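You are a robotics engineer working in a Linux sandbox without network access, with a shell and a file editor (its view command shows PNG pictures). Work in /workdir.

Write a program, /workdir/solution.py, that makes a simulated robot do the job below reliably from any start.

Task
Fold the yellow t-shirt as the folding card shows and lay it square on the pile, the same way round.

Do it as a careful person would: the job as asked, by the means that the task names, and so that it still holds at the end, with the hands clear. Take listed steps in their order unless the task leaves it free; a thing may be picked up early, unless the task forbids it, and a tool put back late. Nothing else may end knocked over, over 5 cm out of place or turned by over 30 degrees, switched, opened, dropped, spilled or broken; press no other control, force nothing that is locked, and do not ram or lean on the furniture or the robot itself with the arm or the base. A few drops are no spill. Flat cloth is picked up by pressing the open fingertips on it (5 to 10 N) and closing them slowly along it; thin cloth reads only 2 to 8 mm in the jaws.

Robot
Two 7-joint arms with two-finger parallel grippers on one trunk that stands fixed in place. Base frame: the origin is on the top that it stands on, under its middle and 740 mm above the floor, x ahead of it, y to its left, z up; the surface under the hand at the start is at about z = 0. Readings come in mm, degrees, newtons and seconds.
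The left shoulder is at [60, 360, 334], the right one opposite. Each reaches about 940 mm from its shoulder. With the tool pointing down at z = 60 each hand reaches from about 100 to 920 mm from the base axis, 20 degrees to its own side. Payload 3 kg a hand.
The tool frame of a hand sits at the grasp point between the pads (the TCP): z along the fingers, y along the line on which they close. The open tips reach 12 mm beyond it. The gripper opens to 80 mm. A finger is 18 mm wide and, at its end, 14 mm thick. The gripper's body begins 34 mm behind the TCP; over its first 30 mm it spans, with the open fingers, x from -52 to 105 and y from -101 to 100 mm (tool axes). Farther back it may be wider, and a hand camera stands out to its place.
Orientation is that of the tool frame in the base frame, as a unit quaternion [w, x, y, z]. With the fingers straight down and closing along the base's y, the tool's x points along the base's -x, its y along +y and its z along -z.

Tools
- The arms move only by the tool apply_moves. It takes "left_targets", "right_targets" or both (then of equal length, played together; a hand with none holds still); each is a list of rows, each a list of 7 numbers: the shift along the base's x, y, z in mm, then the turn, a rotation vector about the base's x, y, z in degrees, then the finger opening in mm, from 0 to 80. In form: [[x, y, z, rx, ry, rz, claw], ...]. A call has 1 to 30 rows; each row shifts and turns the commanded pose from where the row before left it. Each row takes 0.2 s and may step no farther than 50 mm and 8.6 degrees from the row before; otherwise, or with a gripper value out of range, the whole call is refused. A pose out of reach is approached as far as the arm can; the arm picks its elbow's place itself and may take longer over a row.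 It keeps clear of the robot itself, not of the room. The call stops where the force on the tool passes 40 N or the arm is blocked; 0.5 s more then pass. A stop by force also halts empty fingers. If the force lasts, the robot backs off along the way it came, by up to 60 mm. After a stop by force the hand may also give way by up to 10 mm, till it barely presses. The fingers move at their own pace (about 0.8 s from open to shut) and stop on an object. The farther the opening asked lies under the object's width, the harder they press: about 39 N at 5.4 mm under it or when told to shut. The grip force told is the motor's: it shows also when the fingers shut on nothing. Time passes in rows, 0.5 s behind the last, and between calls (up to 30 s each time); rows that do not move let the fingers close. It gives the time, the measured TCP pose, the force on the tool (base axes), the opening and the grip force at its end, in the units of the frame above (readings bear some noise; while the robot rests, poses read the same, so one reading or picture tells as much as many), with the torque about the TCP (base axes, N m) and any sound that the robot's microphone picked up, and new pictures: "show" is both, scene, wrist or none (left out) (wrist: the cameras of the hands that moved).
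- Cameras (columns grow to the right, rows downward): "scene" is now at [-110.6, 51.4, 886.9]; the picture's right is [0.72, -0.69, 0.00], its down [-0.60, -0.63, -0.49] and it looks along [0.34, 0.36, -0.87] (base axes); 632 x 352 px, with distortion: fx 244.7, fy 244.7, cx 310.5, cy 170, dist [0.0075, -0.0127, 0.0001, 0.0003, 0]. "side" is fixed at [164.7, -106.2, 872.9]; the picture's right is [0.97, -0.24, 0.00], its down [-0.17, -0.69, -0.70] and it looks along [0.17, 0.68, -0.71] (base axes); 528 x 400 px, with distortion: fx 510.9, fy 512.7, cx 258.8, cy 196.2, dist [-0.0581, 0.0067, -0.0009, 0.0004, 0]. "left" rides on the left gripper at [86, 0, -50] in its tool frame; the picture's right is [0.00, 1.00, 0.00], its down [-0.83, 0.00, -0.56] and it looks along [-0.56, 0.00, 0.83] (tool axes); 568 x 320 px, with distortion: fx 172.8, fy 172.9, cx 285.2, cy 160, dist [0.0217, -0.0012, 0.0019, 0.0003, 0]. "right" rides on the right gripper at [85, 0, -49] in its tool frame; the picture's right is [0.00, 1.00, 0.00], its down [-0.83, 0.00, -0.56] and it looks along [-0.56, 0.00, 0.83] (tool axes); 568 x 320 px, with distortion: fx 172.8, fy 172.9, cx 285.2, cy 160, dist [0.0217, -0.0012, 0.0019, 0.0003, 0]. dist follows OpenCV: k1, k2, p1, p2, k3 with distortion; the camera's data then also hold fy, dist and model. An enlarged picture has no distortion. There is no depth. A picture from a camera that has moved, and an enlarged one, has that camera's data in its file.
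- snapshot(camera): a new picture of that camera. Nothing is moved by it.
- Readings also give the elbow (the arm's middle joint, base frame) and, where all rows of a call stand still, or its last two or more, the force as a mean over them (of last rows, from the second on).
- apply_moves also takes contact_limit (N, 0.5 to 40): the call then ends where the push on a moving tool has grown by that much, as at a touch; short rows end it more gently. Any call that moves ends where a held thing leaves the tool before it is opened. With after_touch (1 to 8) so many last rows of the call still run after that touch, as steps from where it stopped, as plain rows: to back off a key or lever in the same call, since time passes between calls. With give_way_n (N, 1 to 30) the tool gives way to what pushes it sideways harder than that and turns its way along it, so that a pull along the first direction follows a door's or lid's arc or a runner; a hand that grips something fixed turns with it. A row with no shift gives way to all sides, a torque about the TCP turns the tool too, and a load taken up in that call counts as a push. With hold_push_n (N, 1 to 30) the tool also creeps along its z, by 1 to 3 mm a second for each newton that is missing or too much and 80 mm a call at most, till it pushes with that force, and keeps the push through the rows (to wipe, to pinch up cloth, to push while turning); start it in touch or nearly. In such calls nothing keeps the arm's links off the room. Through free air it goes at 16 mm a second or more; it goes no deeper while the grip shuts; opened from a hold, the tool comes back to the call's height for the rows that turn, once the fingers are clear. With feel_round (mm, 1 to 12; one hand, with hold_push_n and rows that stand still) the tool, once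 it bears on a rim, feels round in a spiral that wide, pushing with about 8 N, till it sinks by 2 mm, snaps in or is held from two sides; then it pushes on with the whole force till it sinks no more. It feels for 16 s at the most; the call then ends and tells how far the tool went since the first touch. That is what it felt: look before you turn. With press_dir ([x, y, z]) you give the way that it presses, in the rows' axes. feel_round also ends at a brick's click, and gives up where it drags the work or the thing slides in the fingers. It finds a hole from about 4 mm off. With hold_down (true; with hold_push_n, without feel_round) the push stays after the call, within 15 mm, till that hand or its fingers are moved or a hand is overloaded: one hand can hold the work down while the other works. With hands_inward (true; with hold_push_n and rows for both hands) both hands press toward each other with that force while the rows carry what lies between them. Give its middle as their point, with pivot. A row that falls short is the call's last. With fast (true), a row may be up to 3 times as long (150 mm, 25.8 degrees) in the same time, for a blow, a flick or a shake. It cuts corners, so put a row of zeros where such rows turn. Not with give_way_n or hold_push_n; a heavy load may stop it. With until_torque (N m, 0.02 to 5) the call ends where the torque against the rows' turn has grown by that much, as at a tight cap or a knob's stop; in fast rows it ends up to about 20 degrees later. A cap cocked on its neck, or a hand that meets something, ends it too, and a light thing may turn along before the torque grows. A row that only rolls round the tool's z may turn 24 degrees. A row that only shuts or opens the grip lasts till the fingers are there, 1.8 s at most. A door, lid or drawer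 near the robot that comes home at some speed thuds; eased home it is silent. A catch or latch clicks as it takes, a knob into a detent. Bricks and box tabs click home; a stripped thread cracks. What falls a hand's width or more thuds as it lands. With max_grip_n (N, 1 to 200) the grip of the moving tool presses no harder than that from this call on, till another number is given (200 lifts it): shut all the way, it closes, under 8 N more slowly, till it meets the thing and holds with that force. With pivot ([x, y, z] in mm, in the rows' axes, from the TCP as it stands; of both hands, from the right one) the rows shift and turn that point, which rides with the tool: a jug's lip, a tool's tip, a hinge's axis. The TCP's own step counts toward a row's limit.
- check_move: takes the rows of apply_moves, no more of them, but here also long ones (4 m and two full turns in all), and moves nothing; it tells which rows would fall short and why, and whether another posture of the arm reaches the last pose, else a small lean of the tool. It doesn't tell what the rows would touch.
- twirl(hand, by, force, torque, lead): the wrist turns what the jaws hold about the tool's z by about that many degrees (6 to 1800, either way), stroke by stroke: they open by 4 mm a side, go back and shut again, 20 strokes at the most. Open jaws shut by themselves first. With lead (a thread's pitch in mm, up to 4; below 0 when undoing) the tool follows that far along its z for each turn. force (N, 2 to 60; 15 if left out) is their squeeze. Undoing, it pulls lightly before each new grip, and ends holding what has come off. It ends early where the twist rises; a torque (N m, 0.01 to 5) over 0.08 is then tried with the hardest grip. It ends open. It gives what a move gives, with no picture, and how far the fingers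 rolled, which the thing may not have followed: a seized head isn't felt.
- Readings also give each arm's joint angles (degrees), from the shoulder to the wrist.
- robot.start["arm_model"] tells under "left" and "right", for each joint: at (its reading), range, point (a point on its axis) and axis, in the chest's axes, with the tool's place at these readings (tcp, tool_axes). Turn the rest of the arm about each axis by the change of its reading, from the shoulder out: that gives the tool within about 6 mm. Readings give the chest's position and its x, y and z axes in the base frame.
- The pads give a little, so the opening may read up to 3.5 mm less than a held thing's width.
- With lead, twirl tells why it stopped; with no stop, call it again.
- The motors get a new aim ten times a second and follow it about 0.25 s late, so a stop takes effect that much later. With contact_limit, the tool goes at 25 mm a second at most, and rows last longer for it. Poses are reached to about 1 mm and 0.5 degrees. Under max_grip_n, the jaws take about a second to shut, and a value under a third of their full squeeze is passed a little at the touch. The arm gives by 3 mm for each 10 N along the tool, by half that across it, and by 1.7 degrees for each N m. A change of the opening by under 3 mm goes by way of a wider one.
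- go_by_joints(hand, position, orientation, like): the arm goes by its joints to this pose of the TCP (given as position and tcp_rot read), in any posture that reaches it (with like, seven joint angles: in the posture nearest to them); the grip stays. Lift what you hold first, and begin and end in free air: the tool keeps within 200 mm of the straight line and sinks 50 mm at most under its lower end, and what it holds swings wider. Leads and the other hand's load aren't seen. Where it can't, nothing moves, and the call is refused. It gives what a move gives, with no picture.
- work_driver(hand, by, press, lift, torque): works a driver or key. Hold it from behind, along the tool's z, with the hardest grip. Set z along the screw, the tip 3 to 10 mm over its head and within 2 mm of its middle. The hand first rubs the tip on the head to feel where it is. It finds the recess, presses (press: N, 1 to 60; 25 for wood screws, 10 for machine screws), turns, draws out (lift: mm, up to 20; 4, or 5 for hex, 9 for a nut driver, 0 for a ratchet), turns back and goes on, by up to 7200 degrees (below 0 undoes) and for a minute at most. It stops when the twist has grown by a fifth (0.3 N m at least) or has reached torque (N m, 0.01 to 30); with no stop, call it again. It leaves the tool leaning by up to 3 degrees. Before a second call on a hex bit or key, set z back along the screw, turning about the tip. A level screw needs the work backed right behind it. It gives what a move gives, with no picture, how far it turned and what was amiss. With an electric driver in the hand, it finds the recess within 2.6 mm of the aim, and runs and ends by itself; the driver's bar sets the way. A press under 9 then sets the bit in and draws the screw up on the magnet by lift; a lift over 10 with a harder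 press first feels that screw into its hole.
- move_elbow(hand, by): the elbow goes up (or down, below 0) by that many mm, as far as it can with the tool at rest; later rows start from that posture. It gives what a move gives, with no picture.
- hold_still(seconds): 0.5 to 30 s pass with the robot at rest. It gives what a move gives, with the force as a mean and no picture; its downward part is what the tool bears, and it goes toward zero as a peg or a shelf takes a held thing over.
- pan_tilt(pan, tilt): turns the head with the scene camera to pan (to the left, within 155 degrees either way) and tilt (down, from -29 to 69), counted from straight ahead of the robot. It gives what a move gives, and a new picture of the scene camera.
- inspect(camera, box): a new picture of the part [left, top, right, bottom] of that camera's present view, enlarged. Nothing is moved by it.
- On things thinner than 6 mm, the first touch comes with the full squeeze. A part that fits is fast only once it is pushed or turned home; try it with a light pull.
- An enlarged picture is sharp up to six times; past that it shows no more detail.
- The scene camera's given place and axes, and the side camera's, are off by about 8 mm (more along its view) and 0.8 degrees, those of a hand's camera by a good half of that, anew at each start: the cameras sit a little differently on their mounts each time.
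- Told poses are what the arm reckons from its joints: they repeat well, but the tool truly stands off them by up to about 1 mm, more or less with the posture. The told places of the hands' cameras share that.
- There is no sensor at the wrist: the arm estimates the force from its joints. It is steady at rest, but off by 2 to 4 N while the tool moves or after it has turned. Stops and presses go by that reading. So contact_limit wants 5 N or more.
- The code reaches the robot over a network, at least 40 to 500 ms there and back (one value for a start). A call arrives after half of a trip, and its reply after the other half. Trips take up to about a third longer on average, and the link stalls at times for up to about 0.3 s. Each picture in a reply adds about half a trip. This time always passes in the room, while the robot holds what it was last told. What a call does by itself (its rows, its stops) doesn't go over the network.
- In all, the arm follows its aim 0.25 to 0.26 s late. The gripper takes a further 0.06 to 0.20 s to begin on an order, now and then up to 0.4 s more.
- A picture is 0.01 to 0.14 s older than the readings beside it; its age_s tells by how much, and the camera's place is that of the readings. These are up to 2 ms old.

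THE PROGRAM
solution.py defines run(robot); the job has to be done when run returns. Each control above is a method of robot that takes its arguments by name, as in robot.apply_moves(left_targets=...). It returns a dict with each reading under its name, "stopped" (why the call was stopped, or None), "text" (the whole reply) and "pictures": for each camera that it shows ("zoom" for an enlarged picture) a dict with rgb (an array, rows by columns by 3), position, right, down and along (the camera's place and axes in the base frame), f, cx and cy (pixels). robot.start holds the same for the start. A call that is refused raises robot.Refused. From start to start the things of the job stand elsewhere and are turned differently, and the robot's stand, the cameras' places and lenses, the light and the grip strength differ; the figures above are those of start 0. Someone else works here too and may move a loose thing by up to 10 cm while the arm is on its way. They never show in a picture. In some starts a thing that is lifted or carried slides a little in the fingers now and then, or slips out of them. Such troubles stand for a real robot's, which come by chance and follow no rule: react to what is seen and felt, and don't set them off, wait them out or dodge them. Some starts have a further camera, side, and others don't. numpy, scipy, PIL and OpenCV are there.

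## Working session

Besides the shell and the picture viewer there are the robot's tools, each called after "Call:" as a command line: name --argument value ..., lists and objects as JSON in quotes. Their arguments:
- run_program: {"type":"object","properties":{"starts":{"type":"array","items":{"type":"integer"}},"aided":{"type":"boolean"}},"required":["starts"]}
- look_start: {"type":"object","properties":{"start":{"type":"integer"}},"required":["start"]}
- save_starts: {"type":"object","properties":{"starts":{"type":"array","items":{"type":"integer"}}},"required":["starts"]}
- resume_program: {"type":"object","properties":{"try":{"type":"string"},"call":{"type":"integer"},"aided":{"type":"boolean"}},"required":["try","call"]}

Start 0 reads:
clock: 0.0
left_position: [322.4, 437.9, 331.8]
left_tcp_rot: [0.0, -0.001, 1.0, 0.0]
left_contact_force: [0.0, 0.0, 0.0]
left_wrist_torque: [0.0, 0.0, 0.0]
left_finger_gap: 80.1
left_grasp_force: 0.0
left_joint angles: [6.4, -56.4, -20.3, 162.1, -17.6, 73.3, 0.1]
left_elbow: [-156.1, 413.0, 572.7]
right_position: [556.4, 63.0, 290.9]
right_tcp_rot: [0.001, -0.001, 1.0, -0.001]
right_contact_force: [0.0, 0.0, 0.0]
right_wrist_torque: [0.0, 0.0, 0.0]
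right_finger_gap: 80.1
right_grasp_force: 0.1
right_joint angles: [36.4, 20.0, 4.6, 97.7, -1.9, 62.3, 41.6]
right_elbow: [206.0, -244.7, 603.0]
chest position: [0.1, 0.0, 334.0]
chest axes: [[1.0, 0.0004, 0.0], [-0.0004, 1.0, 0.0], [0.0, 0.0, 1.0]]
head pan, tilt: [46.1, 60.4]
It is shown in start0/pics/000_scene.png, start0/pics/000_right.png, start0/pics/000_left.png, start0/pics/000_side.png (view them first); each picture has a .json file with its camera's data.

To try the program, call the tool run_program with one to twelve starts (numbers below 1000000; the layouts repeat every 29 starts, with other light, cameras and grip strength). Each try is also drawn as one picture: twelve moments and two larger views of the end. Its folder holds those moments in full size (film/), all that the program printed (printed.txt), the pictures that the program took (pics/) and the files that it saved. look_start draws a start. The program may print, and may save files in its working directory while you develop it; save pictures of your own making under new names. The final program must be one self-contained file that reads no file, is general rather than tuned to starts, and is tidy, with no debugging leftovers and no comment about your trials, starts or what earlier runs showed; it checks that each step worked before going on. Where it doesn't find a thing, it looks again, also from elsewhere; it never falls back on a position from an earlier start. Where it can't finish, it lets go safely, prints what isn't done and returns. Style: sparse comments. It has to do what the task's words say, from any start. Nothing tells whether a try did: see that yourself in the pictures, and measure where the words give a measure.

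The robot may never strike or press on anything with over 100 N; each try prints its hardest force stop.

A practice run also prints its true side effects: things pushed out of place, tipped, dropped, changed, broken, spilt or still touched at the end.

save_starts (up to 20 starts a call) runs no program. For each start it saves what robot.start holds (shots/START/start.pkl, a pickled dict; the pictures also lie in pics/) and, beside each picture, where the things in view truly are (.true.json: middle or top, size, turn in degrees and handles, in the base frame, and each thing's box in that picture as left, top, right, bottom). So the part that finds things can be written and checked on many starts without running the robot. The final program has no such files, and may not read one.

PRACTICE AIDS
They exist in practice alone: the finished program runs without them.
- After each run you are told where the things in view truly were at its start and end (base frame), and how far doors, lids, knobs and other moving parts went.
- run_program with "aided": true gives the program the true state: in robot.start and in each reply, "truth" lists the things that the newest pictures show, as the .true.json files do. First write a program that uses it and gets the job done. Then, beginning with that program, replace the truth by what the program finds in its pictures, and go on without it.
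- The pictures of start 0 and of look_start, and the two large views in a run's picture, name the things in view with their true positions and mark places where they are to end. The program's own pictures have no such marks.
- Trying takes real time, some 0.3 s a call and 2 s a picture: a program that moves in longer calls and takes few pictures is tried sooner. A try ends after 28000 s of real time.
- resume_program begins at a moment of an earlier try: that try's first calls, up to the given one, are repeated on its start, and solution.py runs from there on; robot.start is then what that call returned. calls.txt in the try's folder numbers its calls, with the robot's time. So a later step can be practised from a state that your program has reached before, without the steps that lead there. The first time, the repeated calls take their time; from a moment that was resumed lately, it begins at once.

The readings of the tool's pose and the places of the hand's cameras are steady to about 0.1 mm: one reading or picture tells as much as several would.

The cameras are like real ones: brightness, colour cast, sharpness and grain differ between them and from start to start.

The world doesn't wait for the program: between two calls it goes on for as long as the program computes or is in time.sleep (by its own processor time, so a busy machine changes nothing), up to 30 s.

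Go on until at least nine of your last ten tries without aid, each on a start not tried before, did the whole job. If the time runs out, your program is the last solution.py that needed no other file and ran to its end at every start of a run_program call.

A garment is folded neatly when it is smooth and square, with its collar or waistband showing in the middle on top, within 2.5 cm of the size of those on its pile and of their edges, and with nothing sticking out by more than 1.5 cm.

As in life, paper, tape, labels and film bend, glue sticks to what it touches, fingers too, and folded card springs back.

```bash
cd /workdir; ls -laR . | head -50; cat start0/pics/*.json; nproc; free -g; python3 -c "import cv2, scipy, numpy; print(cv2.__version__, scipy.__version__, numpy.__version__)"
```

```text
.:
total 16
drwxr-xr-x  4 agent agent 4096 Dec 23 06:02 .
drwxr-xr-x 22 root  root  4096 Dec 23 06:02 ..
drwxr-xr-x  2 agent agent 4096 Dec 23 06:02 pics
drwxr-xr-x  3 agent agent 4096 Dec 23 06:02 start0

./pics:
total 8
drwxr-xr-x 2 agent agent 4096 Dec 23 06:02 .
drwxr-xr-x 4 agent agent 4096 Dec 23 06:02 ..

./start0:
total 12
drwxr-xr-x 3 agent agent 4096 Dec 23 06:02 .
drwxr-xr-x 4 agent agent 4096 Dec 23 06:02 ..
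drwxr-xr-x 2 agent agent 4096 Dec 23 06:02 pics

./start0/pics:
total 1112
drwxr-xr-x 2 agent agent   4096 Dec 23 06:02 .
drwxr-xr-x 3 agent agent   4096 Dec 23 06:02 ..
-rw-r--r-- 1 agent agent    272 Jan  1  1970 000_left.json
-rw-r--r-- 1 agent agent 251456 Jan  1  1970 000_left.png
-rw-r--r-- 1 agent agent    270 Jan  1  1970 000_right.json
-rw-r--r-- 1 agent agent 284887 Jan  1  1970 000_right.png
-rw-r--r-- 1 agent agent    271 Jan  1  1970 000_scene.json
-rw-r--r-- 1 agent agent 307215 Jan  1  1970 000_scene.png
-rw-r--r-- 1 agent agent    271 Jan  1  1970 000_side.json
-rw-r--r-- 1 agent agent 261622 Jan  1  1970 000_side.png
{"position": [235.7, 438.0, 382.1], "right": [0.0011, 1.0, -0.0001], "down": [0.8263, -0.0009, 0.5632], "along": [0.5632, -0.0006, -0.8263], "f": 172.8, "cx": 285.2, "cy": 160.0, "fy": 172.9, "dist": [0.0217, -0.0012, 0.0019, 0.0003, 0], "model": "radial", "age_s": 0.049}{"position": [470.8, 63.8, 339.9], "right": [0.001, 1.0, -0.0013], "down": [0.8257, -0.0002, 0.5641], "along": [0.5641, -0.0016, -0.8257], "f": 172.8, "cx": 285.2, "cy": 160.0, "fy": 172.9, "dist": [0.0217, -0.0012, 0.0019, 0.0003, 0], "model": "radial", "age_s": 0.049}{"position": [-110.6, 51.4, 886.9], "right": [0.7212, -0.6928, 0.0], "down": [-0.6024, -0.6272, -0.4937], "along": [0.342, 0.356, -0.8696], "f": 244.7, "cx": 310.5, "cy": 170.0, "fy": 244.7, "dist": [0.0075, -0.0127, 0.0001, 0.0003, 0], "model": "radial", "age_s": 0.031}{"position": [164.7, -106.2, 872.9], "right": [0.971, -0.2392, 0.0], "down": [-0.171, -0.6943, -0.6991], "along": [0.1672, 0.6788, -0.715], "f": 510.9, "cx": 258.8, "cy": 196.2, "fy": 512.7, "dist": [-0.0581, 0.0067, -0.0009, 0.0004, 0], "model": "radial", "age_s": 0.07}2
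               total        used        free      shared  buff/cache   available
Mem:               3           0           3           0           0           3
Swap:              0           0           0
4.12.0 1.16.1 2.3.5
```

View /workdir/start0/pics/000_scene.png

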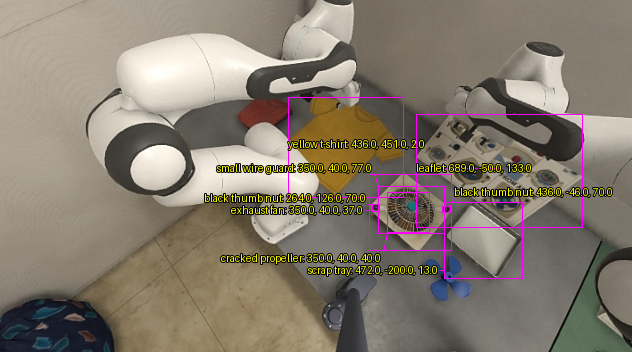

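View /workdir/start0/pics/000_right.png

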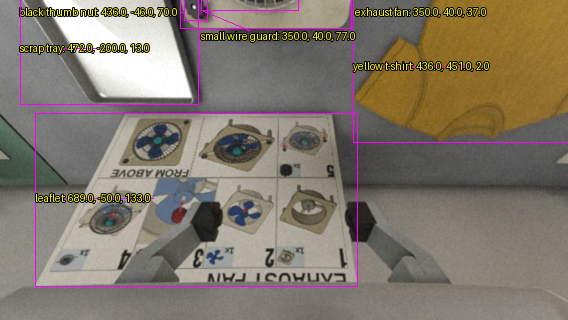

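View /workdir/start0/pics/000_left.png

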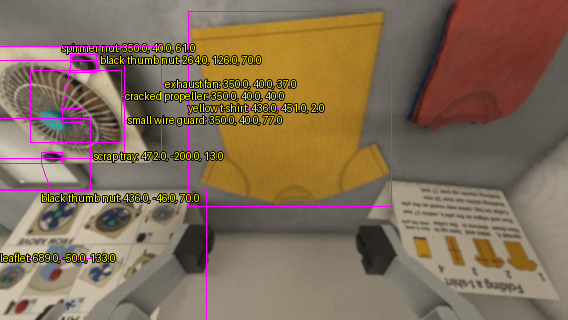

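View /workdir/start0/pics/000_side.png

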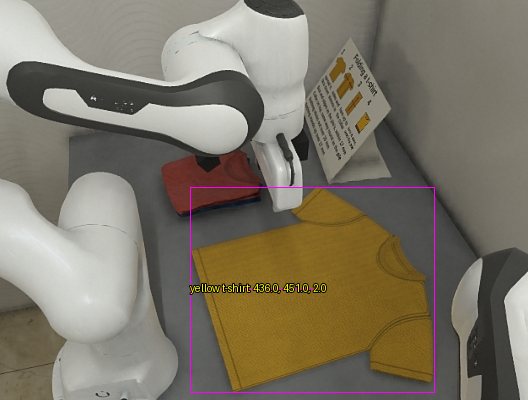

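Call:
save_starts --starts '[0,1,2,3,4,5,6,7,8,9,10,11,12,13,14]'

```text
shots/0: start.pkl, pics/000_scene.true.json, pics/000_right.true.json, pics/000_left.true.json, pics/000_side.true.json
shots/1: start.pkl, pics/000_scene.true.json, pics/000_right.true.json, pics/000_left.true.json, pics/000_side.true.json
shots/2: start.pkl, pics/000_scene.true.json, pics/000_right.true.json, pics/000_left.true.json, pics/000_side.true.json
shots/3: start.pkl, pics/000_scene.true.json, pics/000_right.true.json, pics/000_left.true.json, pics/000_side.true.json
shots/4: start.pkl, pics/000_scene.true.json, pics/000_right.true.json, pics/000_left.true.json, pics/000_side.true.json
shots/5: start.pkl, pics/000_scene.true.json, pics/000_right.true.json, pics/000_left.true.json, pics/000_side.true.json
shots/6: start.pkl, pics/000_scene.true.json, pics/000_right.true.json, pics/000_left.true.json, pics/000_side.true.json
shots/7: start.pkl, pics/000_scene.true.json, pics/000_right.true.json, pics/000_left.true.json, pics/000_side.true.json
shots/8: start.pkl, pics/000_scene.true.json, pics/000_right.true.json, pics/000_left.true.json, pics/000_side.true.json
shots/9: start.pkl, pics/000_scene.true.json, pics/000_right.true.json, pics/000_left.true.json, pics/000_side.true.json
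shots/10: start.pkl, pics/000_scene.true.json, pics/000_right.true.json, pics/000_left.true.json, pics/000_side.true.json
shots/11: start.pkl, pics/000_scene.true.json, pics/000_right.true.json, pics/000_left.true.json, pics/000_side.true.json
shots/12: start.pkl, pics/000_scene.true.json, pics/000_right.true.json, pics/000_left.true.json, pics/000_side.true.json
shots/13: start.pkl, pics/000_scene.true.json, pics/000_right.true.json, pics/000_left.true.json, pics/000_side.true.json
shots/14: start.pkl, pics/000_scene.true.json, pics/000_right.true.json, pics/000_left.true.json, pics/000_side.true.json
```

Call:
look_start --start 1

```text
clock: 0.0
left_position: [403.5, 523.0, 299.3]
left_tcp_rot: [0.0, 0.0, 1.0, 0.0]
left_contact_force: [0.0, 0.0, 0.0]
left_wrist_torque: [0.0, 0.0, 0.0]
left_finger_gap: 80.0
left_grasp_force: 0.2
left_joint angles: [-25.6, -27.4, 0.3, 151.4, 0.2, 56.0, -25.5]
left_elbow: [-5.0, 328.0, 653.0]
right_position: [580.9, 117.5, 282.5]
right_tcp_rot: [0.0, -0.001, 1.0, 0.0]
right_contact_force: [0.0, 0.0, 0.0]
right_wrist_torque: [0.0, 0.0, 0.0]
right_finger_gap: 80.0
right_grasp_force: 0.1
right_joint angles: [40.1, 30.9, 3.1, 82.1, -1.7, 67.1, 43.4]
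right_elbow: [235.0, -206.1, 563.1]
chest position: [-0.0, -0.0, 333.8]
chest axes: [[1.0, 0.0004, 0.0], [-0.0004, 1.0, 0.0], [0.0, 0.0, 1.0]]
pictures: runs/002_start1/pics/000_scene.png, runs/002_start1/pics/000_right.png, runs/002_start1/pics/000_left.png, runs/002_start1/pics/000_side.png
```

Call:
save_starts --starts '[15,16,17,18]'

```text
shots/15: start.pkl, pics/000_scene.true.json, pics/000_right.true.json, pics/000_left.true.json, pics/000_side.true.json
shots/16: start.pkl, pics/000_scene.true.json, pics/000_right.true.json, pics/000_left.true.json, pics/000_side.true.json
shots/17: start.pkl, pics/000_scene.true.json, pics/000_right.true.json, pics/000_left.true.json, pics/000_side.true.json
shots/18: start.pkl, pics/000_scene.true.json, pics/000_right.true.json, pics/000_left.true.json, pics/000_side.true.json
```

```bash
cd /workdir; ls -R shots/0; cat shots/0/pics/000_scene.true.json; echo; cat shots/1/pics/000_left.true.json; python3 -c "
import pickle
s=pickle.load(open('shots/0/start.pkl','rb'))
for k,v in s.items():
    if k=='pictures':
        for c,p in v.items(): print(c,{a:(b if a!='rgb' else b.shape) for a,b in p.items()})
    else: print(k,':',v)
"
```

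```text
shots/0:
pics
start.pkl

shots/0/pics:
000_left.json
000_left.png
000_left.true.json
000_right.json
000_right.png
000_right.true.json
000_scene.json
000_scene.png
000_scene.true.json
000_side.json
000_side.png
000_side.true.json
{"time_s": 0.0, "things": [{"name": "yellow t-shirt", "centre": [436.0, 451.0, 2.0], "corners": [[193.0, 600.0, 2.0], [217.0, 268.0, 2.0], [568.0, 207.0, 3.0], [533.0, 710.0, 3.0]], "top_z": 8.0, "own_corners": [[193.0, 600.0, 2.0], [217.0, 268.0, 2.0], [568.0, 207.0, 3.0], [533.0, 710.0, 3.0]], "lies_open": 1.0, "neck": [638.0, 465.0, 2.0], "box": [288, 97, 403, 197]}, {"name": "leaflet", "centre": [689.0, -50.0, 133.0], "size": [420.0, 193.0, 265.0], "yaw": -90.0, "tilt": 0, "foot_top_z": [0.0, 265.0], "box": [416, 114, 582, 227]}, {"name": "black thumb nut", "centre": [436.0, -46.0, 70.0], "size": [21.0, 21.0, 12.0], "yaw": -90.0, "tilt": 0, "foot_top_z": [64.0, 76.0], "box": [442, 206, 450, 212]}, {"name": "small wire guard", "centre": [350.0, 40.0, 77.0], "size": [187.0, 187.0, 30.0], "yaw": -90.0, "tilt": 0, "foot_top_z": [62.0, 92.0], "box": [378, 186, 444, 233]}, {"name": "spinner nut", "centre": [350.0, 40.0, 61.0], "size": [23.0, 23.0, 16.0], "yaw": -90.0, "tilt": 0, "foot_top_z": [53.0, 69.0]}, {"name": "cracked propeller", "centre": [350.0, 40.0, 40.0], "size": [150.0, 150.0, 26.0], "yaw": -70.0, "tilt": 0, "foot_top_z": [27.0, 53.0], "box": [387, 192, 429, 232]}, {"name": "exhaust fan", "centre": [350.0, 40.0, 37.0], "size": [210.0, 210.0, 73.0], "yaw": -90.0, "tilt": 0, "foot_top_z": [0.0, 73.0], "box": [369, 174, 451, 250]}, {"name": "black thumb nut", "centre": [264.0, 126.0, 70.0], "size": [21.0, 21.0, 12.0], "yaw": -90.0, "tilt": 0, "foot_top_z": [64.0, 76.0], "box": [372, 204, 379, 211]}, {"name": "scrap tray", "centre":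 [472.0, -200.0, 13.0], "size": [190.0, 190.0, 25.0], "yaw": -90.0, "tilt": 0, "foot_top_z": [0.0, 25.0], "box": [444, 202, 522, 278]}]}
{"time_s": 0.0, "things": [{"name": "yellow t-shirt", "centre": [436.0, 301.0, 2.0], "corners": [[193.0, 450.0, 2.0], [217.0, 118.0, 2.0], [568.0, 57.0, 3.0], [533.0, 560.0, 3.0]], "top_z": 8.0, "own_corners": [[193.0, 450.0, 2.0], [217.0, 118.0, 2.0], [568.0, 57.0, 3.0], [533.0, 560.0, 3.0]], "lies_open": 1.0, "neck": [638.0, 315.0, 2.0], "box": [6, -6, 303, 191]}, {"name": "folded red t-shirt", "centre": [249.0, 595.0, 31.0], "size": [189.0, 229.0, 21.0], "yaw": -64.0, "tilt": 0, "foot_top_z": [21.0, 42.0], "box": [272, -2, 418, 78]}, {"name": "folded blue t-shirt", "centre": [256.0, 601.0, 10.0], "size": [189.0, 229.0, 21.0], "yaw": -67.0, "tilt": 0, "foot_top_z": [-2.0, 22.0], "box": [347, 23, 408, 60]}, {"name": "small wire guard", "centre": [350.0, -110.0, 77.0], "size": [187.0, 187.0, 30.0], "yaw": -90.0, "tilt": 0, "foot_top_z": [62.0, 92.0]}, {"name": "leaflet", "centre": [689.0, -200.0, 133.0], "size": [420.0, 193.0, 265.0], "yaw": -90.0, "tilt": 0, "foot_top_z": [0.0, 265.0], "box": [-13, 172, 124, 301]}, {"name": "black thumb nut", "centre": [436.0, -196.0, 70.0], "size": [21.0, 21.0, 12.0], "yaw": -90.0, "tilt": 0, "foot_top_z": [64.0, 76.0]}, {"name": "cracked propeller", "centre": [350.0, -110.0, 40.0], "size": [150.0, 150.0, 26.0], "yaw": -70.0, "tilt": 0, "foot_top_z": [27.0, 53.0]}, {"name": "black thumb nut", "centre": [264.0, -24.0, 70.0], "size": [21.0, 21.0, 12.0], "yaw": -90.0, "tilt": 0, "foot_top_z": [64.0, 76.0]}, {"name": "exhaust fan", "centre": [350.0, -110.0, 37.0], "size": [210.0, 210.0, 73.0], "yaw": -90.0, "tilt": 0, "foot_top_z": [0.0, 73.0], "box": [-10, 107, 16, 121]}, {"name": "folding card", "centre":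 [657.0, 755.0, 107.0], "size": [320.0, 163.0, 213.0], "yaw": -91.0, "tilt": 0, "foot_top_z": [0.0, 213.0], "box": [307, 164, 494, 283]}]}stopped : None
text : clock: 0.0
left_position: [322.4, 437.9, 331.8]
left_tcp_rot: [0.0, -0.001, 1.0, 0.0]
left_contact_force: [0.0, 0.0, 0.0]
left_wrist_torque: [0.0, 0.0, 0.0]
left_finger_gap: 80.1
left_grasp_force: 0.0
left_joint angles: [6.4, -56.4, -20.3, 162.1, -17.6, 73.3, 0.1]
left_elbow: [-156.1, 413.0, 572.7]
right_position: [556.4, 63.0, 290.9]
right_tcp_rot: [0.001, -0.001, 1.0, -0.001]
right_contact_force: [0.0, 0.0, 0.0]
right_wrist_torque: [0.0, 0.0, 0.0]
right_finger_gap: 80.1
right_grasp_force: 0.1
right_joint angles: [36.4, 20.0, 4.6, 97.7, -1.9, 62.3, 41.6]
right_elbow: [206.0, -244.7, 603.0]
chest position: [0.1, 0.0, 334.0]
chest axes: [[1.0, 0.0004, 0.0], [-0.0004, 1.0, 0.0], [0.0, 0.0, 1.0]]
head pan, tilt: [46.1, 60.4]
clock : 0.0
left_position : [322.4, 437.9, 331.8]
left_tcp_rot : [0.0, -0.001, 1.0, 0.0]
left_contact_force : [0.0, 0.0, 0.0]
left_wrist_torque : [0.0, 0.0, 0.0]
left_finger_gap : 80.1
left_grasp_force : 0.0
left_joint angles : [6.4, -56.4, -20.3, 162.1, -17.6, 73.3, 0.1]
left_elbow : [-156.1, 413.0, 572.7]
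right_position : [556.4, 63.0, 290.9]
right_tcp_rot : [0.001, -0.001, 1.0, -0.001]
right_contact_force : [0.0, 0.0, 0.0]
right_wrist_torque : [0.0, 0.0, 0.0]
right_finger_gap : 80.1
right_grasp_force : 0.1
right_joint angles : [36.4, 20.0, 4.6, 97.7, -1.9, 62.3, 41.6]
right_elbow : [206.0, -244.7, 603.0]
chest position : [0.1, 0.0, 334.0]
chest axes : [[1.0, 0.0004, 0.0], [-0.0004, 1.0, 0.0], [0.0, 0.0, 1.0]]
head pan, tilt : [46.1, 60.4]
scene {'position': array([-110.6,   51.4,  886.9]), 'right': array([ 0.7212, -0.6928,  0.    ]), 'down': array([-0.6024, -0.6272, -0.4937]), 'along': array([ 0.342 ,  0.356 , -0.8696]), 'f': 244.7, 'cx': 310.5, 'cy': 170.0, 'fy': 244.7, 'dist': array([ 0.0075, -0.0127,  0.0001,  0.0003,  0.    ]), 'model': 'radial', 'age_s': 0.031, 'rgb': (352, 632, 3)}
right {'position': array([470.8,  63.8, 339.9]), 'right': array([ 0.001 ,  1.    , -0.0013]), 'down': array([ 8.257e-01, -2.000e-04,  5.641e-01]), 'along': array([ 0.5641, -0.0016, -0.8257]), 'f': 172.8, 'cx': 285.2, 'cy': 160.0, 'fy': 172.9, 'dist': array([ 0.0217, -0.0012,  0.0019,  0.0003,  0.    ]), 'model': 'radial', 'age_s': 0.049, 'rgb': (320, 568, 3)}
left {'position': array([235.7, 438. , 382.1]), 'right': array([ 1.1e-03,  1.0e+00, -1.0e-04]), 'down': array([ 0.8263, -0.0009,  0.5632]), 'along': array([ 5.632e-01, -6.000e-04, -8.263e-01]), 'f': 172.8, 'cx': 285.2, 'cy': 160.0, 'fy': 172.9, 'dist': array([ 0.0217, -0.0012,  0.0019,  0.0003,  0.    ]), 'model': 'radial', 'age_s': 0.049, 'rgb': (320, 568, 3)}
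side {'position': array([ 164.7, -106.2,  872.9]), 'right': array([ 0.971 , -0.2392,  0.    ]), 'down': array([-0.171 , -0.6943, -0.6991]), 'along': array([ 0.1672,  0.6788, -0.715 ]), 'f': 510.9, 'cx': 258.8, 'cy': 196.2, 'fy': 512.7, 'dist': array([-0.0581,  0.0067, -0.0009,  0.0004,  0.    ]), 'model': 'radial', 'age_s': 0.07, 'rgb': (400, 528, 3)}
arm_model : {'left': {'at': [6.43, -56.4, -20.31, 162.1, -17.57, 73.35, 0.07], 'range': [[-164.0, 164.0], [-99.0, 99.0], [-164.0, 164.0], [6.0, 174.0], [-164.0, 164.0], [-33.0, 179.0], [-209.0, 119.0]], 'point': [[60.0, 360.0, 0.0], [60.0, 360.0, 0.0], [-201.6, 389.5, 174.9], [-155.8, 413.1, 239.3], [234.6, 437.8, 204.7], [234.6, 437.8, 204.7], [322.7, 437.8, 97.7]], 'axis': [[0.0, 0.0, -1.0], [0.1119, 0.9937, 0.0], [0.8277, -0.0932, -0.5534], [-0.0859, 0.9534, -0.2892], [-0.9581, 0.0006, 0.2865], [0.0006, 1.0, 0.0001], [-0.0001, -0.0001, 1.0]], 'slides': [False, False, False, False, False, False, False], 'tcp': [322.7, 437.8, -2.3], 'tool_axes': [[-1.0, -0.0006, -0.0001], [-0.0006, 1.0, 0.0001], [0.0001, 0.0001, -1.0]]}, 'right': {'at': [36.36, 20.04, 4.64, 97.67, -1.9, 62.34, 41.55], 'range': [[-164.0, 164.0], [-99.0, 99.0], [-164.0, 164.0], [6.0, 174.0], [-164.0, 164.0], [-33.0, 179.0], [-209.0, 119.0]], 'point': [[60.0, -360.0, 0.0], [60.0, -360.0, 0.0], [147.2, -295.8, 296.9], [205.5, -244.6, 268.7], [490.4, 4.4, 163.7], [490.4, 4.4, 163.7], [556.4, 62.8, 56.7]], 'axis': [[0.0, 0.0, 1.0], [-0.5929, 0.8053, 0.0], [0.276, 0.2032, 0.9394], [-0.6521, 0.7577, 0.0277], [0.663, 0.5876, -0.4638], [-0.6639, 0.7478, -0.0016], [0.0014, -0.0009, -1.0]], 'slides': [False, False, False, False, False, False, False], 'tcp': [556.5, 62.7, -43.3], 'tool_axes': [[-1.0, -0.0008, -0.0014], [-0.0008, 1.0, -0.0009], [0.0014, -0.0009, -1.0]]}}
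```

```bash
cd /workdir; cat > summ.py <<'E'
import pickle, json, glob, sys, numpy as np
from PIL import Image, ImageDraw
import os
ss=sorted(int(d) for d in os.listdir('shots'))
for i in ss:
    s=pickle.load(open(f'shots/{i}/start.pkl','rb'))
    th={}
    for f in glob.glob(f'shots/{i}/pics/*.true.json'):
        for t in json.load(open(f))['things']: th[t['name']]=t
    print(i,'L',s['left_position'],'R',s['right_position'],list(s['pictures']),s['head pan, tilt'] if 'head pan, tilt' in s else None)
    for n,t in th.items():
        if 'shirt' in n or 'card' in n: print('    ',n,{k:v for k,v in t.items() if k in('centre','corners','neck','size','yaw','foot_top_z')})
    print('     others',[(n,t['centre']) for n,t in th.items() if not('shirt' in n or 'card' in n)])
E
python3 summ.py
python3 - <<'E'
import pickle
from PIL import Image, ImageDraw
for k,rng in enumerate([range(0,6),range(6,12),range(12,19)]):
    W=Image.new('RGB',(632+568+568,352*len(rng)))
    for j,i in enumerate(rng):
        s=pickle.load(open(f'/workdir/shots/{i}/start.pkl','rb'))
        x=0
        for c in ['scene','left','right']:
            im=Image.fromarray(s['pictures'][c]['rgb']); W.paste(im,(x,j*352)); x+=im.width
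        ImageDraw.Draw(W).text((5,j*352+5),str(i),fill='red')
    W.save(f'/workdir/pics/m{k}.png')
E
```

```text
0 L [322.4, 437.9, 331.8] R [556.4, 63.0, 290.9] ['scene', 'right', 'left', 'side'] [46.1, 60.4]
     yellow t-shirt {'centre': [436.0, 451.0, 2.0], 'corners': [[193.0, 600.0, 2.0], [217.0, 268.0, 2.0], [568.0, 207.0, 3.0], [533.0, 710.0, 3.0]], 'neck': [638.0, 465.0, 2.0]}
     others [('leaflet', [689.0, -50.0, 133.0]), ('black thumb nut', [264.0, 126.0, 70.0]), ('small wire guard', [350.0, 40.0, 77.0]), ('spinner nut', [350.0, 40.0, 61.0]), ('cracked propeller', [350.0, 40.0, 40.0]), ('exhaust fan', [350.0, 40.0, 37.0]), ('scrap tray', [472.0, -200.0, 13.0])]
1 L [403.5, 523.0, 299.3] R [580.9, 117.5, 282.5] ['scene', 'right', 'left', 'side'] None
     yellow t-shirt {'centre': [436.0, 301.0, 2.0], 'corners': [[193.0, 450.0, 2.0], [217.0, 118.0, 2.0], [568.0, 57.0, 3.0], [533.0, 560.0, 3.0]], 'neck': [638.0, 315.0, 2.0]}
     folded red t-shirt {'centre': [249.0, 595.0, 31.0], 'size': [189.0, 229.0, 21.0], 'yaw': -64.0, 'foot_top_z': [21.0, 42.0]}
     folded blue t-shirt {'centre': [256.0, 601.0, 10.0], 'size': [189.0, 229.0, 21.0], 'yaw': -67.0, 'foot_top_z': [-2.0, 22.0]}
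     folding card {'centre': [657.0, 755.0, 107.0], 'size': [320.0, 163.0, 213.0], 'yaw': -91.0, 'foot_top_z': [0.0, 213.0]}
     others [('small wire guard', [350.0, -110.0, 77.0]), ('leaflet', [689.0, -200.0, 133.0]), ('black thumb nut', [264.0, -24.0, 70.0]), ('cracked propeller', [350.0, -110.0, 40.0]), ('exhaust fan', [350.0, -110.0, 37.0])]
2 L [527.2, 263.6, 288.0] R [567.0, -269.7, 326.0] ['scene', 'right', 'left', 'side'] None
     yellow t-shirt {'centre': [436.0, 1.0, 2.0], 'corners': [[193.0, 150.0, 2.0], [217.0, -182.0, 2.0], [568.0, -243.0, 3.0], [533.0, 260.0, 3.0]], 'neck': [639.0, 15.0, 2.0]}
     folding card {'centre': [676.0, 372.0, 107.0], 'size': [320.0, 163.0, 213.0], 'yaw': -86.0, 'foot_top_z': [0.0, 213.0]}
     folded red t-shirt {'centre': [343.0, 393.0, 31.0], 'size': [189.0, 229.0, 21.0], 'yaw': -120.0, 'foot_top_z': [21.0, 42.0]}
     folded blue t-shirt {'centre': [352.0, 395.0, 10.0], 'size': [189.0, 229.0, 21.0], 'yaw': -123.0, 'foot_top_z': [-2.0, 22.0]}
     others [('leaflet', [689.0, -500.0, 133.0]), ('small wire guard', [350.0, -410.0, 77.0]), ('black thumb nut', [264.0, -324.0, 70.0]), ('spinner nut', [350.0, -410.0, 61.0]), ('cracked propeller', [350.0, -410.0, 40.0]), ('exhaust fan', [350.0, -410.0, 37.0])]
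3 L [613.2, 109.5, 294.8] R [485.6, -323.6, 339.9] ['scene', 'right', 'left', 'side'] None
     yellow t-shirt {'centre': [436.0, -100.0, 2.0], 'corners': [[193.0, 50.0, 2.0], [217.0, -282.0, 2.0], [568.0, -343.0, 3.0], [533.0, 160.0, 3.0]], 'neck': [639.0, -85.0, 2.0]}
     folding card {'centre': [657.0, 332.0, 107.0], 'size': [320.0, 163.0, 213.0], 'yaw': -94.0, 'foot_top_z': [0.0, 213.0]}
     folded red t-shirt {'centre': [273.0, 223.0, 31.0], 'size': [189.0, 229.0, 21.0], 'yaw': -96.0, 'foot_top_z': [21.0, 42.0]}
     others [('small wire guard', [350.0, -510.0, 77.0]), ('spinner nut', [350.0, -510.0, 61.0]), ('black thumb nut', [436.0, -596.0, 70.0]), ('cracked propeller', [350.0, -510.0, 40.0]), ('exhaust fan', [350.0, -510.0, 37.0]), ('leaflet', [689.0, -600.0, 133.0])]
4 L [555.7, 414.1, 331.3] R [647.6, -91.9, 268.0] ['scene', 'right', 'left', 'side'] [4.0, 62.2]
     yellow t-shirt {'centre': [436.0, 100.0, 2.0], 'corners': [[193.0, 250.0, 2.0], [217.0, -82.0, 2.0], [568.0, -143.0, 3.0], [533.0, 360.0, 3.0]], 'neck': [639.0, 115.0, 2.0]}
     folding card {'centre': [662.0, 548.0, 107.0], 'size': [320.0, 163.0, 213.0], 'yaw': -88.0, 'foot_top_z': [0.0, 213.0]}
     folded red t-shirt {'centre': [292.0, 453.0, 31.0], 'size': [189.0, 229.0, 21.0], 'yaw': -64.0, 'foot_top_z': [21.0, 42.0]}
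     folded blue t-shirt {'centre': [299.0, 459.0, 10.0], 'size': [189.0, 229.0, 21.0], 'yaw': -67.0, 'foot_top_z': [-2.0, 22.0]}
     others [('leaflet', [689.0, -400.0, 133.0]), ('small wire guard', [350.0, -310.0, 77.0]), ('black thumb nut', [436.0, -396.0, 70.0]), ('cracked propeller', [350.0, -310.0, 40.0]), ('exhaust fan', [350.0, -310.0, 37.0])]
5 L [637.9, 212.8, 339.7] R [487.8, -179.2, 326.4] ['scene', 'right', 'left', 'side'] [-7.9, 61.8]
     yellow t-shirt {'centre': [436.0, 0.0, 2.0], 'corners': [[193.0, 150.0, 2.0], [217.0, -182.0, 2.0], [568.0, -243.0, 3.0], [533.0, 260.0, 3.0]], 'neck': [639.0, 15.0, 2.0]}
     folding card {'centre': [672.0, 443.0, 107.0], 'size': [320.0, 163.0, 213.0], 'yaw': -90.0, 'foot_top_z': [0.0, 213.0]}
     others [('small wire guard', [350.0, -410.0, 77.0]), ('black thumb nut', [436.0, -496.0, 70.0]), ('cracked propeller', [350.0, -410.0, 40.0]), ('exhaust fan', [350.0, -410.0, 37.0]), ('leaflet', [689.0, -500.0, 133.0])]
6 L [457.3, 491.9, 249.3] R [556.0, -12.8, 282.7] ['scene', 'right', 'left', 'side'] None
     yellow t-shirt {'centre': [436.0, 201.0, 2.0], 'corners': [[193.0, 350.0, 2.0], [217.0, 18.0, 2.0], [568.0, -43.0, 3.0], [533.0, 460.0, 3.0]], 'neck': [638.0, 215.0, 2.0]}
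     folded red t-shirt {'centre': [250.0, 525.0, 31.0], 'size': [189.0, 229.0, 21.0], 'yaw': -88.0, 'foot_top_z': [21.0, 42.0]}
     folding card {'centre': [651.0, 646.0, 107.0], 'size': [320.0, 163.0, 213.0], 'yaw': -93.0, 'foot_top_z': [0.0, 213.0]}
     folded blue t-shirt {'centre': [260.0, 529.0, 10.0], 'size': [189.0, 229.0, 21.0], 'yaw': -91.0, 'foot_top_z': [-2.0, 22.0]}
     others [('small wire guard', [350.0, -210.0, 77.0]), ('spinner nut', [350.0, -210.0, 61.0]), ('leaflet', [689.0, -300.0, 133.0]), ('black thumb nut', [264.0, -124.0, 70.0]), ('cracked propeller', [350.0, -210.0, 40.0]), ('exhaust fan', [350.0, -210.0, 37.0])]
7 L [429.2, 535.0, 342.3] R [601.8, 93.7, 261.2] ['scene', 'right', 'left', 'side'] None
     yellow t-shirt {'centre': [402.0, 426.0, 2.0], 'corners': [[161.0, 578.0, 2.0], [181.0, 246.0, 2.0], [532.0, 181.0, 3.0], [501.0, 684.0, 3.0]], 'neck': [604.0, 438.0, 2.0]}
     others [('leaflet', [639.0, -50.0, 133.0]), ('black thumb nut', [214.0, 126.0, 70.0]), ('small wire guard', [300.0, 40.0, 77.0]), ('spinner nut', [300.0, 40.0, 61.0]), ('cracked propeller', [300.0, 40.0, 40.0]), ('exhaust fan', [300.0, 40.0, 37.0]), ('scrap tray', [422.0, -200.0, 13.0])]
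8 L [490.6, 172.9, 308.0] R [506.6, -196.2, 247.1] ['scene', 'right', 'left', 'side'] None
     yellow t-shirt {'centre': [436.0, 0.0, 2.0], 'corners': [[193.0, 150.0, 2.0], [217.0, -182.0, 2.0], [568.0, -243.0, 3.0], [533.0, 260.0, 3.0]], 'neck': [639.0, 15.0, 2.0]}
     folded red t-shirt {'centre': [422.0, 392.0, 31.0], 'size': [189.0, 229.0, 21.0], 'yaw': -78.0, 'foot_top_z': [21.0, 42.0]}
     folded blue t-shirt {'centre': [432.0, 404.0, 10.0], 'size': [189.0, 229.0, 21.0], 'yaw': -81.0, 'foot_top_z': [-2.0, 22.0]}
     folding card {'centre': [684.0, 407.0, 107.0], 'size': [320.0, 163.0, 213.0], 'yaw': -92.0, 'foot_top_z': [0.0, 213.0]}
     others [('small wire guard', [350.0, -410.0, 77.0]), ('spinner nut', [350.0, -410.0, 61.0]), ('black thumb nut', [436.0, -496.0, 70.0]), ('cracked propeller', [350.0, -410.0, 40.0]), ('exhaust fan', [350.0, -410.0, 37.0]), ('leaflet', [689.0, -500.0, 133.0])]
9 L [388.3, 547.7, 273.8] R [550.6, 98.7, 339.7] ['scene', 'right', 'left', 'side'] None
     yellow t-shirt {'centre': [436.0, 300.0, 2.0], 'corners': [[193.0, 450.0, 2.0], [217.0, 118.0, 2.0], [568.0, 57.0, 3.0], [533.0, 560.0, 3.0]], 'neck': [639.0, 315.0, 2.0]}
     folded red t-shirt {'centre': [209.0, 610.0, 31.0], 'size': [189.0, 229.0, 21.0], 'yaw': -78.0, 'foot_top_z': [21.0, 42.0]}
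     folded blue t-shirt {'centre': [220.0, 623.0, 10.0], 'size': [189.0, 229.0, 21.0], 'yaw': -81.0, 'foot_top_z': [-2.0, 22.0]}
     folding card {'centre': [665.0, 731.0, 107.0], 'size': [320.0, 163.0, 213.0], 'yaw': -99.0, 'foot_top_z': [0.0, 213.0]}
     others [('small wire guard', [350.0, -110.0, 77.0]), ('leaflet', [689.0, -200.0, 133.0]), ('black thumb nut', [436.0, -196.0, 70.0]), ('cracked propeller', [350.0, -110.0, 40.0]), ('exhaust fan', [350.0, -110.0, 37.0])]
10 L [623.1, 220.2, 266.6] R [477.8, -212.4, 296.0] ['scene', 'right', 'left', 'side'] [0.4, 61.1]
     yellow t-shirt {'centre': [436.0, 0.0, 2.0], 'corners': [[193.0, 150.0, 2.0], [217.0, -182.0, 2.0], [568.0, -243.0, 3.0], [533.0, 260.0, 3.0]], 'neck': [639.0, 15.0, 2.0]}
     folding card {'centre': [664.0, 400.0, 107.0], 'size': [320.0, 163.0, 213.0], 'yaw': -98.0, 'foot_top_z': [0.0, 213.0]}
     folded red t-shirt {'centre': [335.0, 371.0, 31.0], 'size': [189.0, 229.0, 21.0], 'yaw': -100.0, 'foot_top_z': [21.0, 42.0]}
     folded blue t-shirt {'centre': [345.0, 368.0, 10.0], 'size': [189.0, 229.0, 21.0], 'yaw': -102.0, 'foot_top_z': [-2.0, 22.0]}
     others [('small wire guard', [350.0, -410.0, 77.0]), ('black thumb nut', [436.0, -496.0, 70.0]), ('spinner nut', [350.0, -410.0, 61.0]), ('cracked propeller', [350.0, -410.0, 40.0]), ('exhaust fan', [350.0, -410.0, 37.0]), ('leaflet', [689.0, -500.0, 133.0])]
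11 L [614.2, 288.3, 236.3] R [534.9, -238.8, 246.1] ['scene', 'right', 'left', 'side'] None
     yellow t-shirt {'centre': [436.0, 1.0, 2.0], 'corners': [[193.0, 150.0, 2.0], [217.0, -182.0, 2.0], [568.0, -243.0, 3.0], [533.0, 260.0, 3.0]], 'neck': [639.0, 15.0, 2.0]}
     folding card {'centre': [665.0, 418.0, 107.0], 'size': [320.0, 163.0, 213.0], 'yaw': -89.0, 'foot_top_z': [0.0, 213.0]}
     folded red t-shirt {'centre': [347.0, 392.0, 31.0], 'size': [189.0, 229.0, 21.0], 'yaw': -94.0, 'foot_top_z': [21.0, 42.0]}
     folded blue t-shirt {'centre': [357.0, 391.0, 10.0], 'size': [189.0, 229.0, 21.0], 'yaw': -97.0, 'foot_top_z': [-2.0, 22.0]}
     others [('small wire guard', [350.0, -410.0, 77.0]), ('black thumb nut', [264.0, -324.0, 70.0]), ('cracked propeller', [350.0, -410.0, 40.0]), ('exhaust fan', [350.0, -410.0, 37.0]), ('leaflet', [689.0, -500.0, 133.0])]
12 L [571.6, 278.2, 341.5] R [623.3, -204.1, 287.9] ['scene', 'right', 'left', 'side'] None
     yellow t-shirt {'centre': [436.0, 0.0, 2.0], 'corners': [[193.0, 150.0, 2.0], [217.0, -182.0, 2.0], [568.0, -243.0, 3.0], [533.0, 260.0, 3.0]], 'neck': [639.0, 15.0, 2.0]}
     folding card {'centre': [642.0, 457.0, 107.0], 'size': [320.0, 163.0, 213.0], 'yaw': -88.0, 'foot_top_z': [0.0, 213.0]}
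     folded red t-shirt {'centre': [342.0, 416.0, 31.0], 'size': [189.0, 229.0, 21.0], 'yaw': -102.0, 'foot_top_z': [21.0, 42.0]}
     folded blue t-shirt {'centre': [351.0, 415.0, 10.0], 'size': [189.0, 229.0, 21.0], 'yaw': -105.0, 'foot_top_z': [-2.0, 22.0]}
     others [('leaflet', [689.0, -500.0, 133.0]), ('small wire guard', [350.0, -410.0, 77.0]), ('black thumb nut', [264.0, -324.0, 70.0]), ('spinner nut', [350.0, -410.0, 61.0]), ('cracked propeller', [350.0, -410.0, 40.0]), ('exhaust fan', [350.0, -410.0, 37.0])]
13 L [550.4, 259.6, 342.0] R [566.3, -273.8, 313.6] ['scene', 'right', 'left', 'side'] [10.5, 62.6]
     yellow t-shirt {'centre': [436.0, 0.0, 2.0], 'corners': [[193.0, 150.0, 2.0], [217.0, -182.0, 2.0], [568.0, -243.0, 3.0], [533.0, 260.0, 3.0]], 'neck': [639.0, 15.0, 2.0]}
     folding card {'centre': [668.0, 418.0, 107.0], 'size': [320.0, 163.0, 213.0], 'yaw': -96.0, 'foot_top_z': [0.0, 213.0]}
     folded red t-shirt {'centre': [351.0, 371.0, 31.0], 'size': [189.0, 229.0, 21.0], 'yaw': -88.0, 'foot_top_z': [21.0, 42.0]}
     folded blue t-shirt {'centre': [361.0, 376.0, 10.0], 'size': [189.0, 229.0, 21.0], 'yaw': -91.0, 'foot_top_z': [-2.0, 22.0]}
     others [('leaflet', [689.0, -500.0, 133.0]), ('small wire guard', [350.0, -410.0, 77.0]), ('black thumb nut', [264.0, -324.0, 70.0]), ('cracked propeller', [350.0, -410.0, 40.0]), ('exhaust fan', [350.0, -410.0, 37.0])]
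14 L [430.9, 471.7, 342.1] R [484.3, 29.3, 325.3] ['scene', 'right', 'left', 'side'] None
     yellow t-shirt {'centre': [436.0, 200.0, 2.0], 'corners': [[193.0, 350.0, 2.0], [217.0, 18.0, 2.0], [568.0, -43.0, 3.0], [533.0, 460.0, 3.0]], 'neck': [639.0, 215.0, 2.0]}
     folded red t-shirt {'centre': [241.0, 547.0, 31.0], 'size': [189.0, 229.0, 21.0], 'yaw': -85.0, 'foot_top_z': [21.0, 42.0]}
     folding card {'centre': [689.0, 535.0, 107.0], 'size': [320.0, 163.0, 213.0], 'yaw': -90.0, 'foot_top_z': [0.0, 213.0]}
     folded blue t-shirt {'centre': [253.0, 555.0, 10.0], 'size': [189.0, 229.0, 21.0], 'yaw': -87.0, 'foot_top_z': [-2.0, 22.0]}
     others [('small wire guard', [350.0, -210.0, 77.0]), ('spinner nut', [350.0, -210.0, 61.0]), ('cracked propeller', [350.0, -210.0, 40.0]), ('exhaust fan', [350.0, -210.0, 37.0]), ('black thumb nut', [436.0, -296.0, 70.0])]
15 L [609.1, 295.8, 302.5] R [618.1, -283.6, 335.9] ['scene', 'right', 'left', 'side'] None
     yellow t-shirt {'centre': [436.0, 1.0, 2.0], 'corners': [[193.0, 150.0, 2.0], [217.0, -182.0, 2.0], [568.0, -243.0, 3.0], [533.0, 260.0, 3.0]], 'neck': [639.0, 15.0, 2.0]}
     folding card {'centre': [682.0, 401.0, 107.0], 'size': [320.0, 163.0, 213.0], 'yaw': -92.0, 'foot_top_z': [0.0, 213.0]}
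     folded red t-shirt {'centre': [386.0, 389.0, 31.0], 'size': [189.0, 229.0, 21.0], 'yaw': -69.0, 'foot_top_z': [21.0, 42.0]}
     folded blue t-shirt {'centre': [394.0, 398.0, 10.0], 'size': [189.0, 229.0, 21.0], 'yaw': -72.0, 'foot_top_z': [-2.0, 22.0]}
     others [('leaflet', [689.0, -500.0, 133.0]), ('black thumb nut', [436.0, -496.0, 70.0]), ('small wire guard', [350.0, -410.0, 77.0]), ('cracked propeller', [350.0, -410.0, 40.0]), ('exhaust fan', [350.0, -410.0, 37.0])]
16 L [520.1, 222.8, 261.2] R [495.9, -259.8, 252.5] ['scene', 'right', 'left', 'side'] None
     yellow t-shirt {'centre': [436.0, 1.0, 2.0], 'corners': [[193.0, 150.0, 2.0], [217.0, -182.0, 2.0], [568.0, -243.0, 3.0], [533.0, 260.0, 3.0]], 'neck': [639.0, 15.0, 2.0]}
     folding card {'centre': [645.0, 439.0, 107.0], 'size': [320.0, 163.0, 213.0], 'yaw': -87.0, 'foot_top_z': [0.0, 213.0]}
     folded red t-shirt {'centre': [340.0, 373.0, 31.0], 'size': [189.0, 229.0, 21.0], 'yaw': -72.0, 'foot_top_z': [21.0, 42.0]}
     folded blue t-shirt {'centre': [349.0, 383.0, 10.0], 'size': [189.0, 229.0, 21.0], 'yaw': -75.0, 'foot_top_z': [-2.0, 22.0]}
     others [('small wire guard', [350.0, -410.0, 77.0]), ('spinner nut', [350.0, -410.0, 61.0]), ('cracked propeller', [350.0, -410.0, 40.0]), ('black thumb nut', [436.0, -496.0, 70.0]), ('exhaust fan', [350.0, -410.0, 37.0]), ('leaflet', [689.0, -500.0, 133.0])]
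17 L [669.8, 51.5, 270.4] R [501.6, -447.0, 265.0] ['scene', 'right', 'left', 'side'] None
     yellow t-shirt {'centre': [436.0, -99.0, 2.0], 'corners': [[193.0, 50.0, 2.0], [217.0, -282.0, 2.0], [568.0, -343.0, 3.0], [533.0, 160.0, 3.0]], 'neck': [639.0, -85.0, 2.0]}
     folding card {'centre': [627.0, 349.0, 107.0], 'size': [320.0, 163.0, 213.0], 'yaw': -85.0, 'foot_top_z': [0.0, 213.0]}
     others [('small wire guard', [350.0, -510.0, 77.0]), ('black thumb nut', [264.0, -424.0, 70.0]), ('spinner nut', [350.0, -510.0, 61.0]), ('cracked propeller', [350.0, -510.0, 40.0]), ('exhaust fan', [350.0, -510.0, 37.0]), ('leaflet', [689.0, -600.0, 133.0]), ('scrap tray', [472.0, -750.0, 13.0])]
18 L [408.5, 456.7, 251.3] R [539.3, 17.8, 282.9] ['scene', 'right', 'left', 'side'] None
     yellow t-shirt {'centre': [436.0, 201.0, 2.0], 'corners': [[193.0, 350.0, 2.0], [217.0, 18.0, 2.0], [568.0, -43.0, 3.0], [533.0, 460.0, 3.0]], 'neck': [638.0, 215.0, 2.0]}
     folded red t-shirt {'centre': [258.0, 563.0, 31.0], 'size': [189.0, 229.0, 21.0], 'yaw': -89.0, 'foot_top_z': [21.0, 42.0]}
     folded blue t-shirt {'centre': [268.0, 566.0, 10.0], 'size': [189.0, 229.0, 21.0], 'yaw': -92.0, 'foot_top_z': [-2.0, 22.0]}
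     folding card {'centre': [657.0, 605.0, 107.0], 'size': [320.0, 163.0, 213.0], 'yaw': -86.0, 'foot_top_z': [0.0, 213.0]}
     others [('small wire guard', [350.0, -210.0, 77.0]), ('black thumb nut', [436.0, -296.0, 70.0]), ('cracked propeller', [350.0, -210.0, 40.0]), ('exhaust fan', [350.0, -210.0, 37.0]), ('leaflet', [689.0, -300.0, 133.0])]
```

Call:
save_starts --starts '[19,20,21,22,23,24,25,26,27,28]'

```text
shots/19: start.pkl, pics/000_scene.true.json, pics/000_right.true.json, pics/000_left.true.json, pics/000_side.true.json
shots/20: start.pkl, pics/000_scene.true.json, pics/000_right.true.json, pics/000_left.true.json, pics/000_side.true.json
shots/21: start.pkl, pics/000_scene.true.json, pics/000_right.true.json, pics/000_left.true.json, pics/000_side.true.json
shots/22: start.pkl, pics/000_scene.true.json, pics/000_right.true.json, pics/000_left.true.json, pics/000_side.true.json
shots/23: start.pkl, pics/000_scene.true.json, pics/000_right.true.json, pics/000_left.true.json, pics/000_side.true.json
shots/24: start.pkl, pics/000_scene.true.json, pics/000_right.true.json, pics/000_left.true.json, pics/000_side.true.json
shots/25: start.pkl, pics/000_scene.true.json, pics/000_right.true.json, pics/000_left.true.json, pics/000_side.true.json
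shots/26: start.pkl, pics/000_scene.true.json, pics/000_right.true.json, pics/000_left.true.json, pics/000_side.true.json
shots/27: start.pkl, pics/000_scene.true.json, pics/000_right.true.json, pics/000_left.true.json, pics/000_side.true.json
shots/28: start.pkl, pics/000_scene.true.json, pics/000_right.true.json, pics/000_left.true.json, pics/000_side.true.json
```

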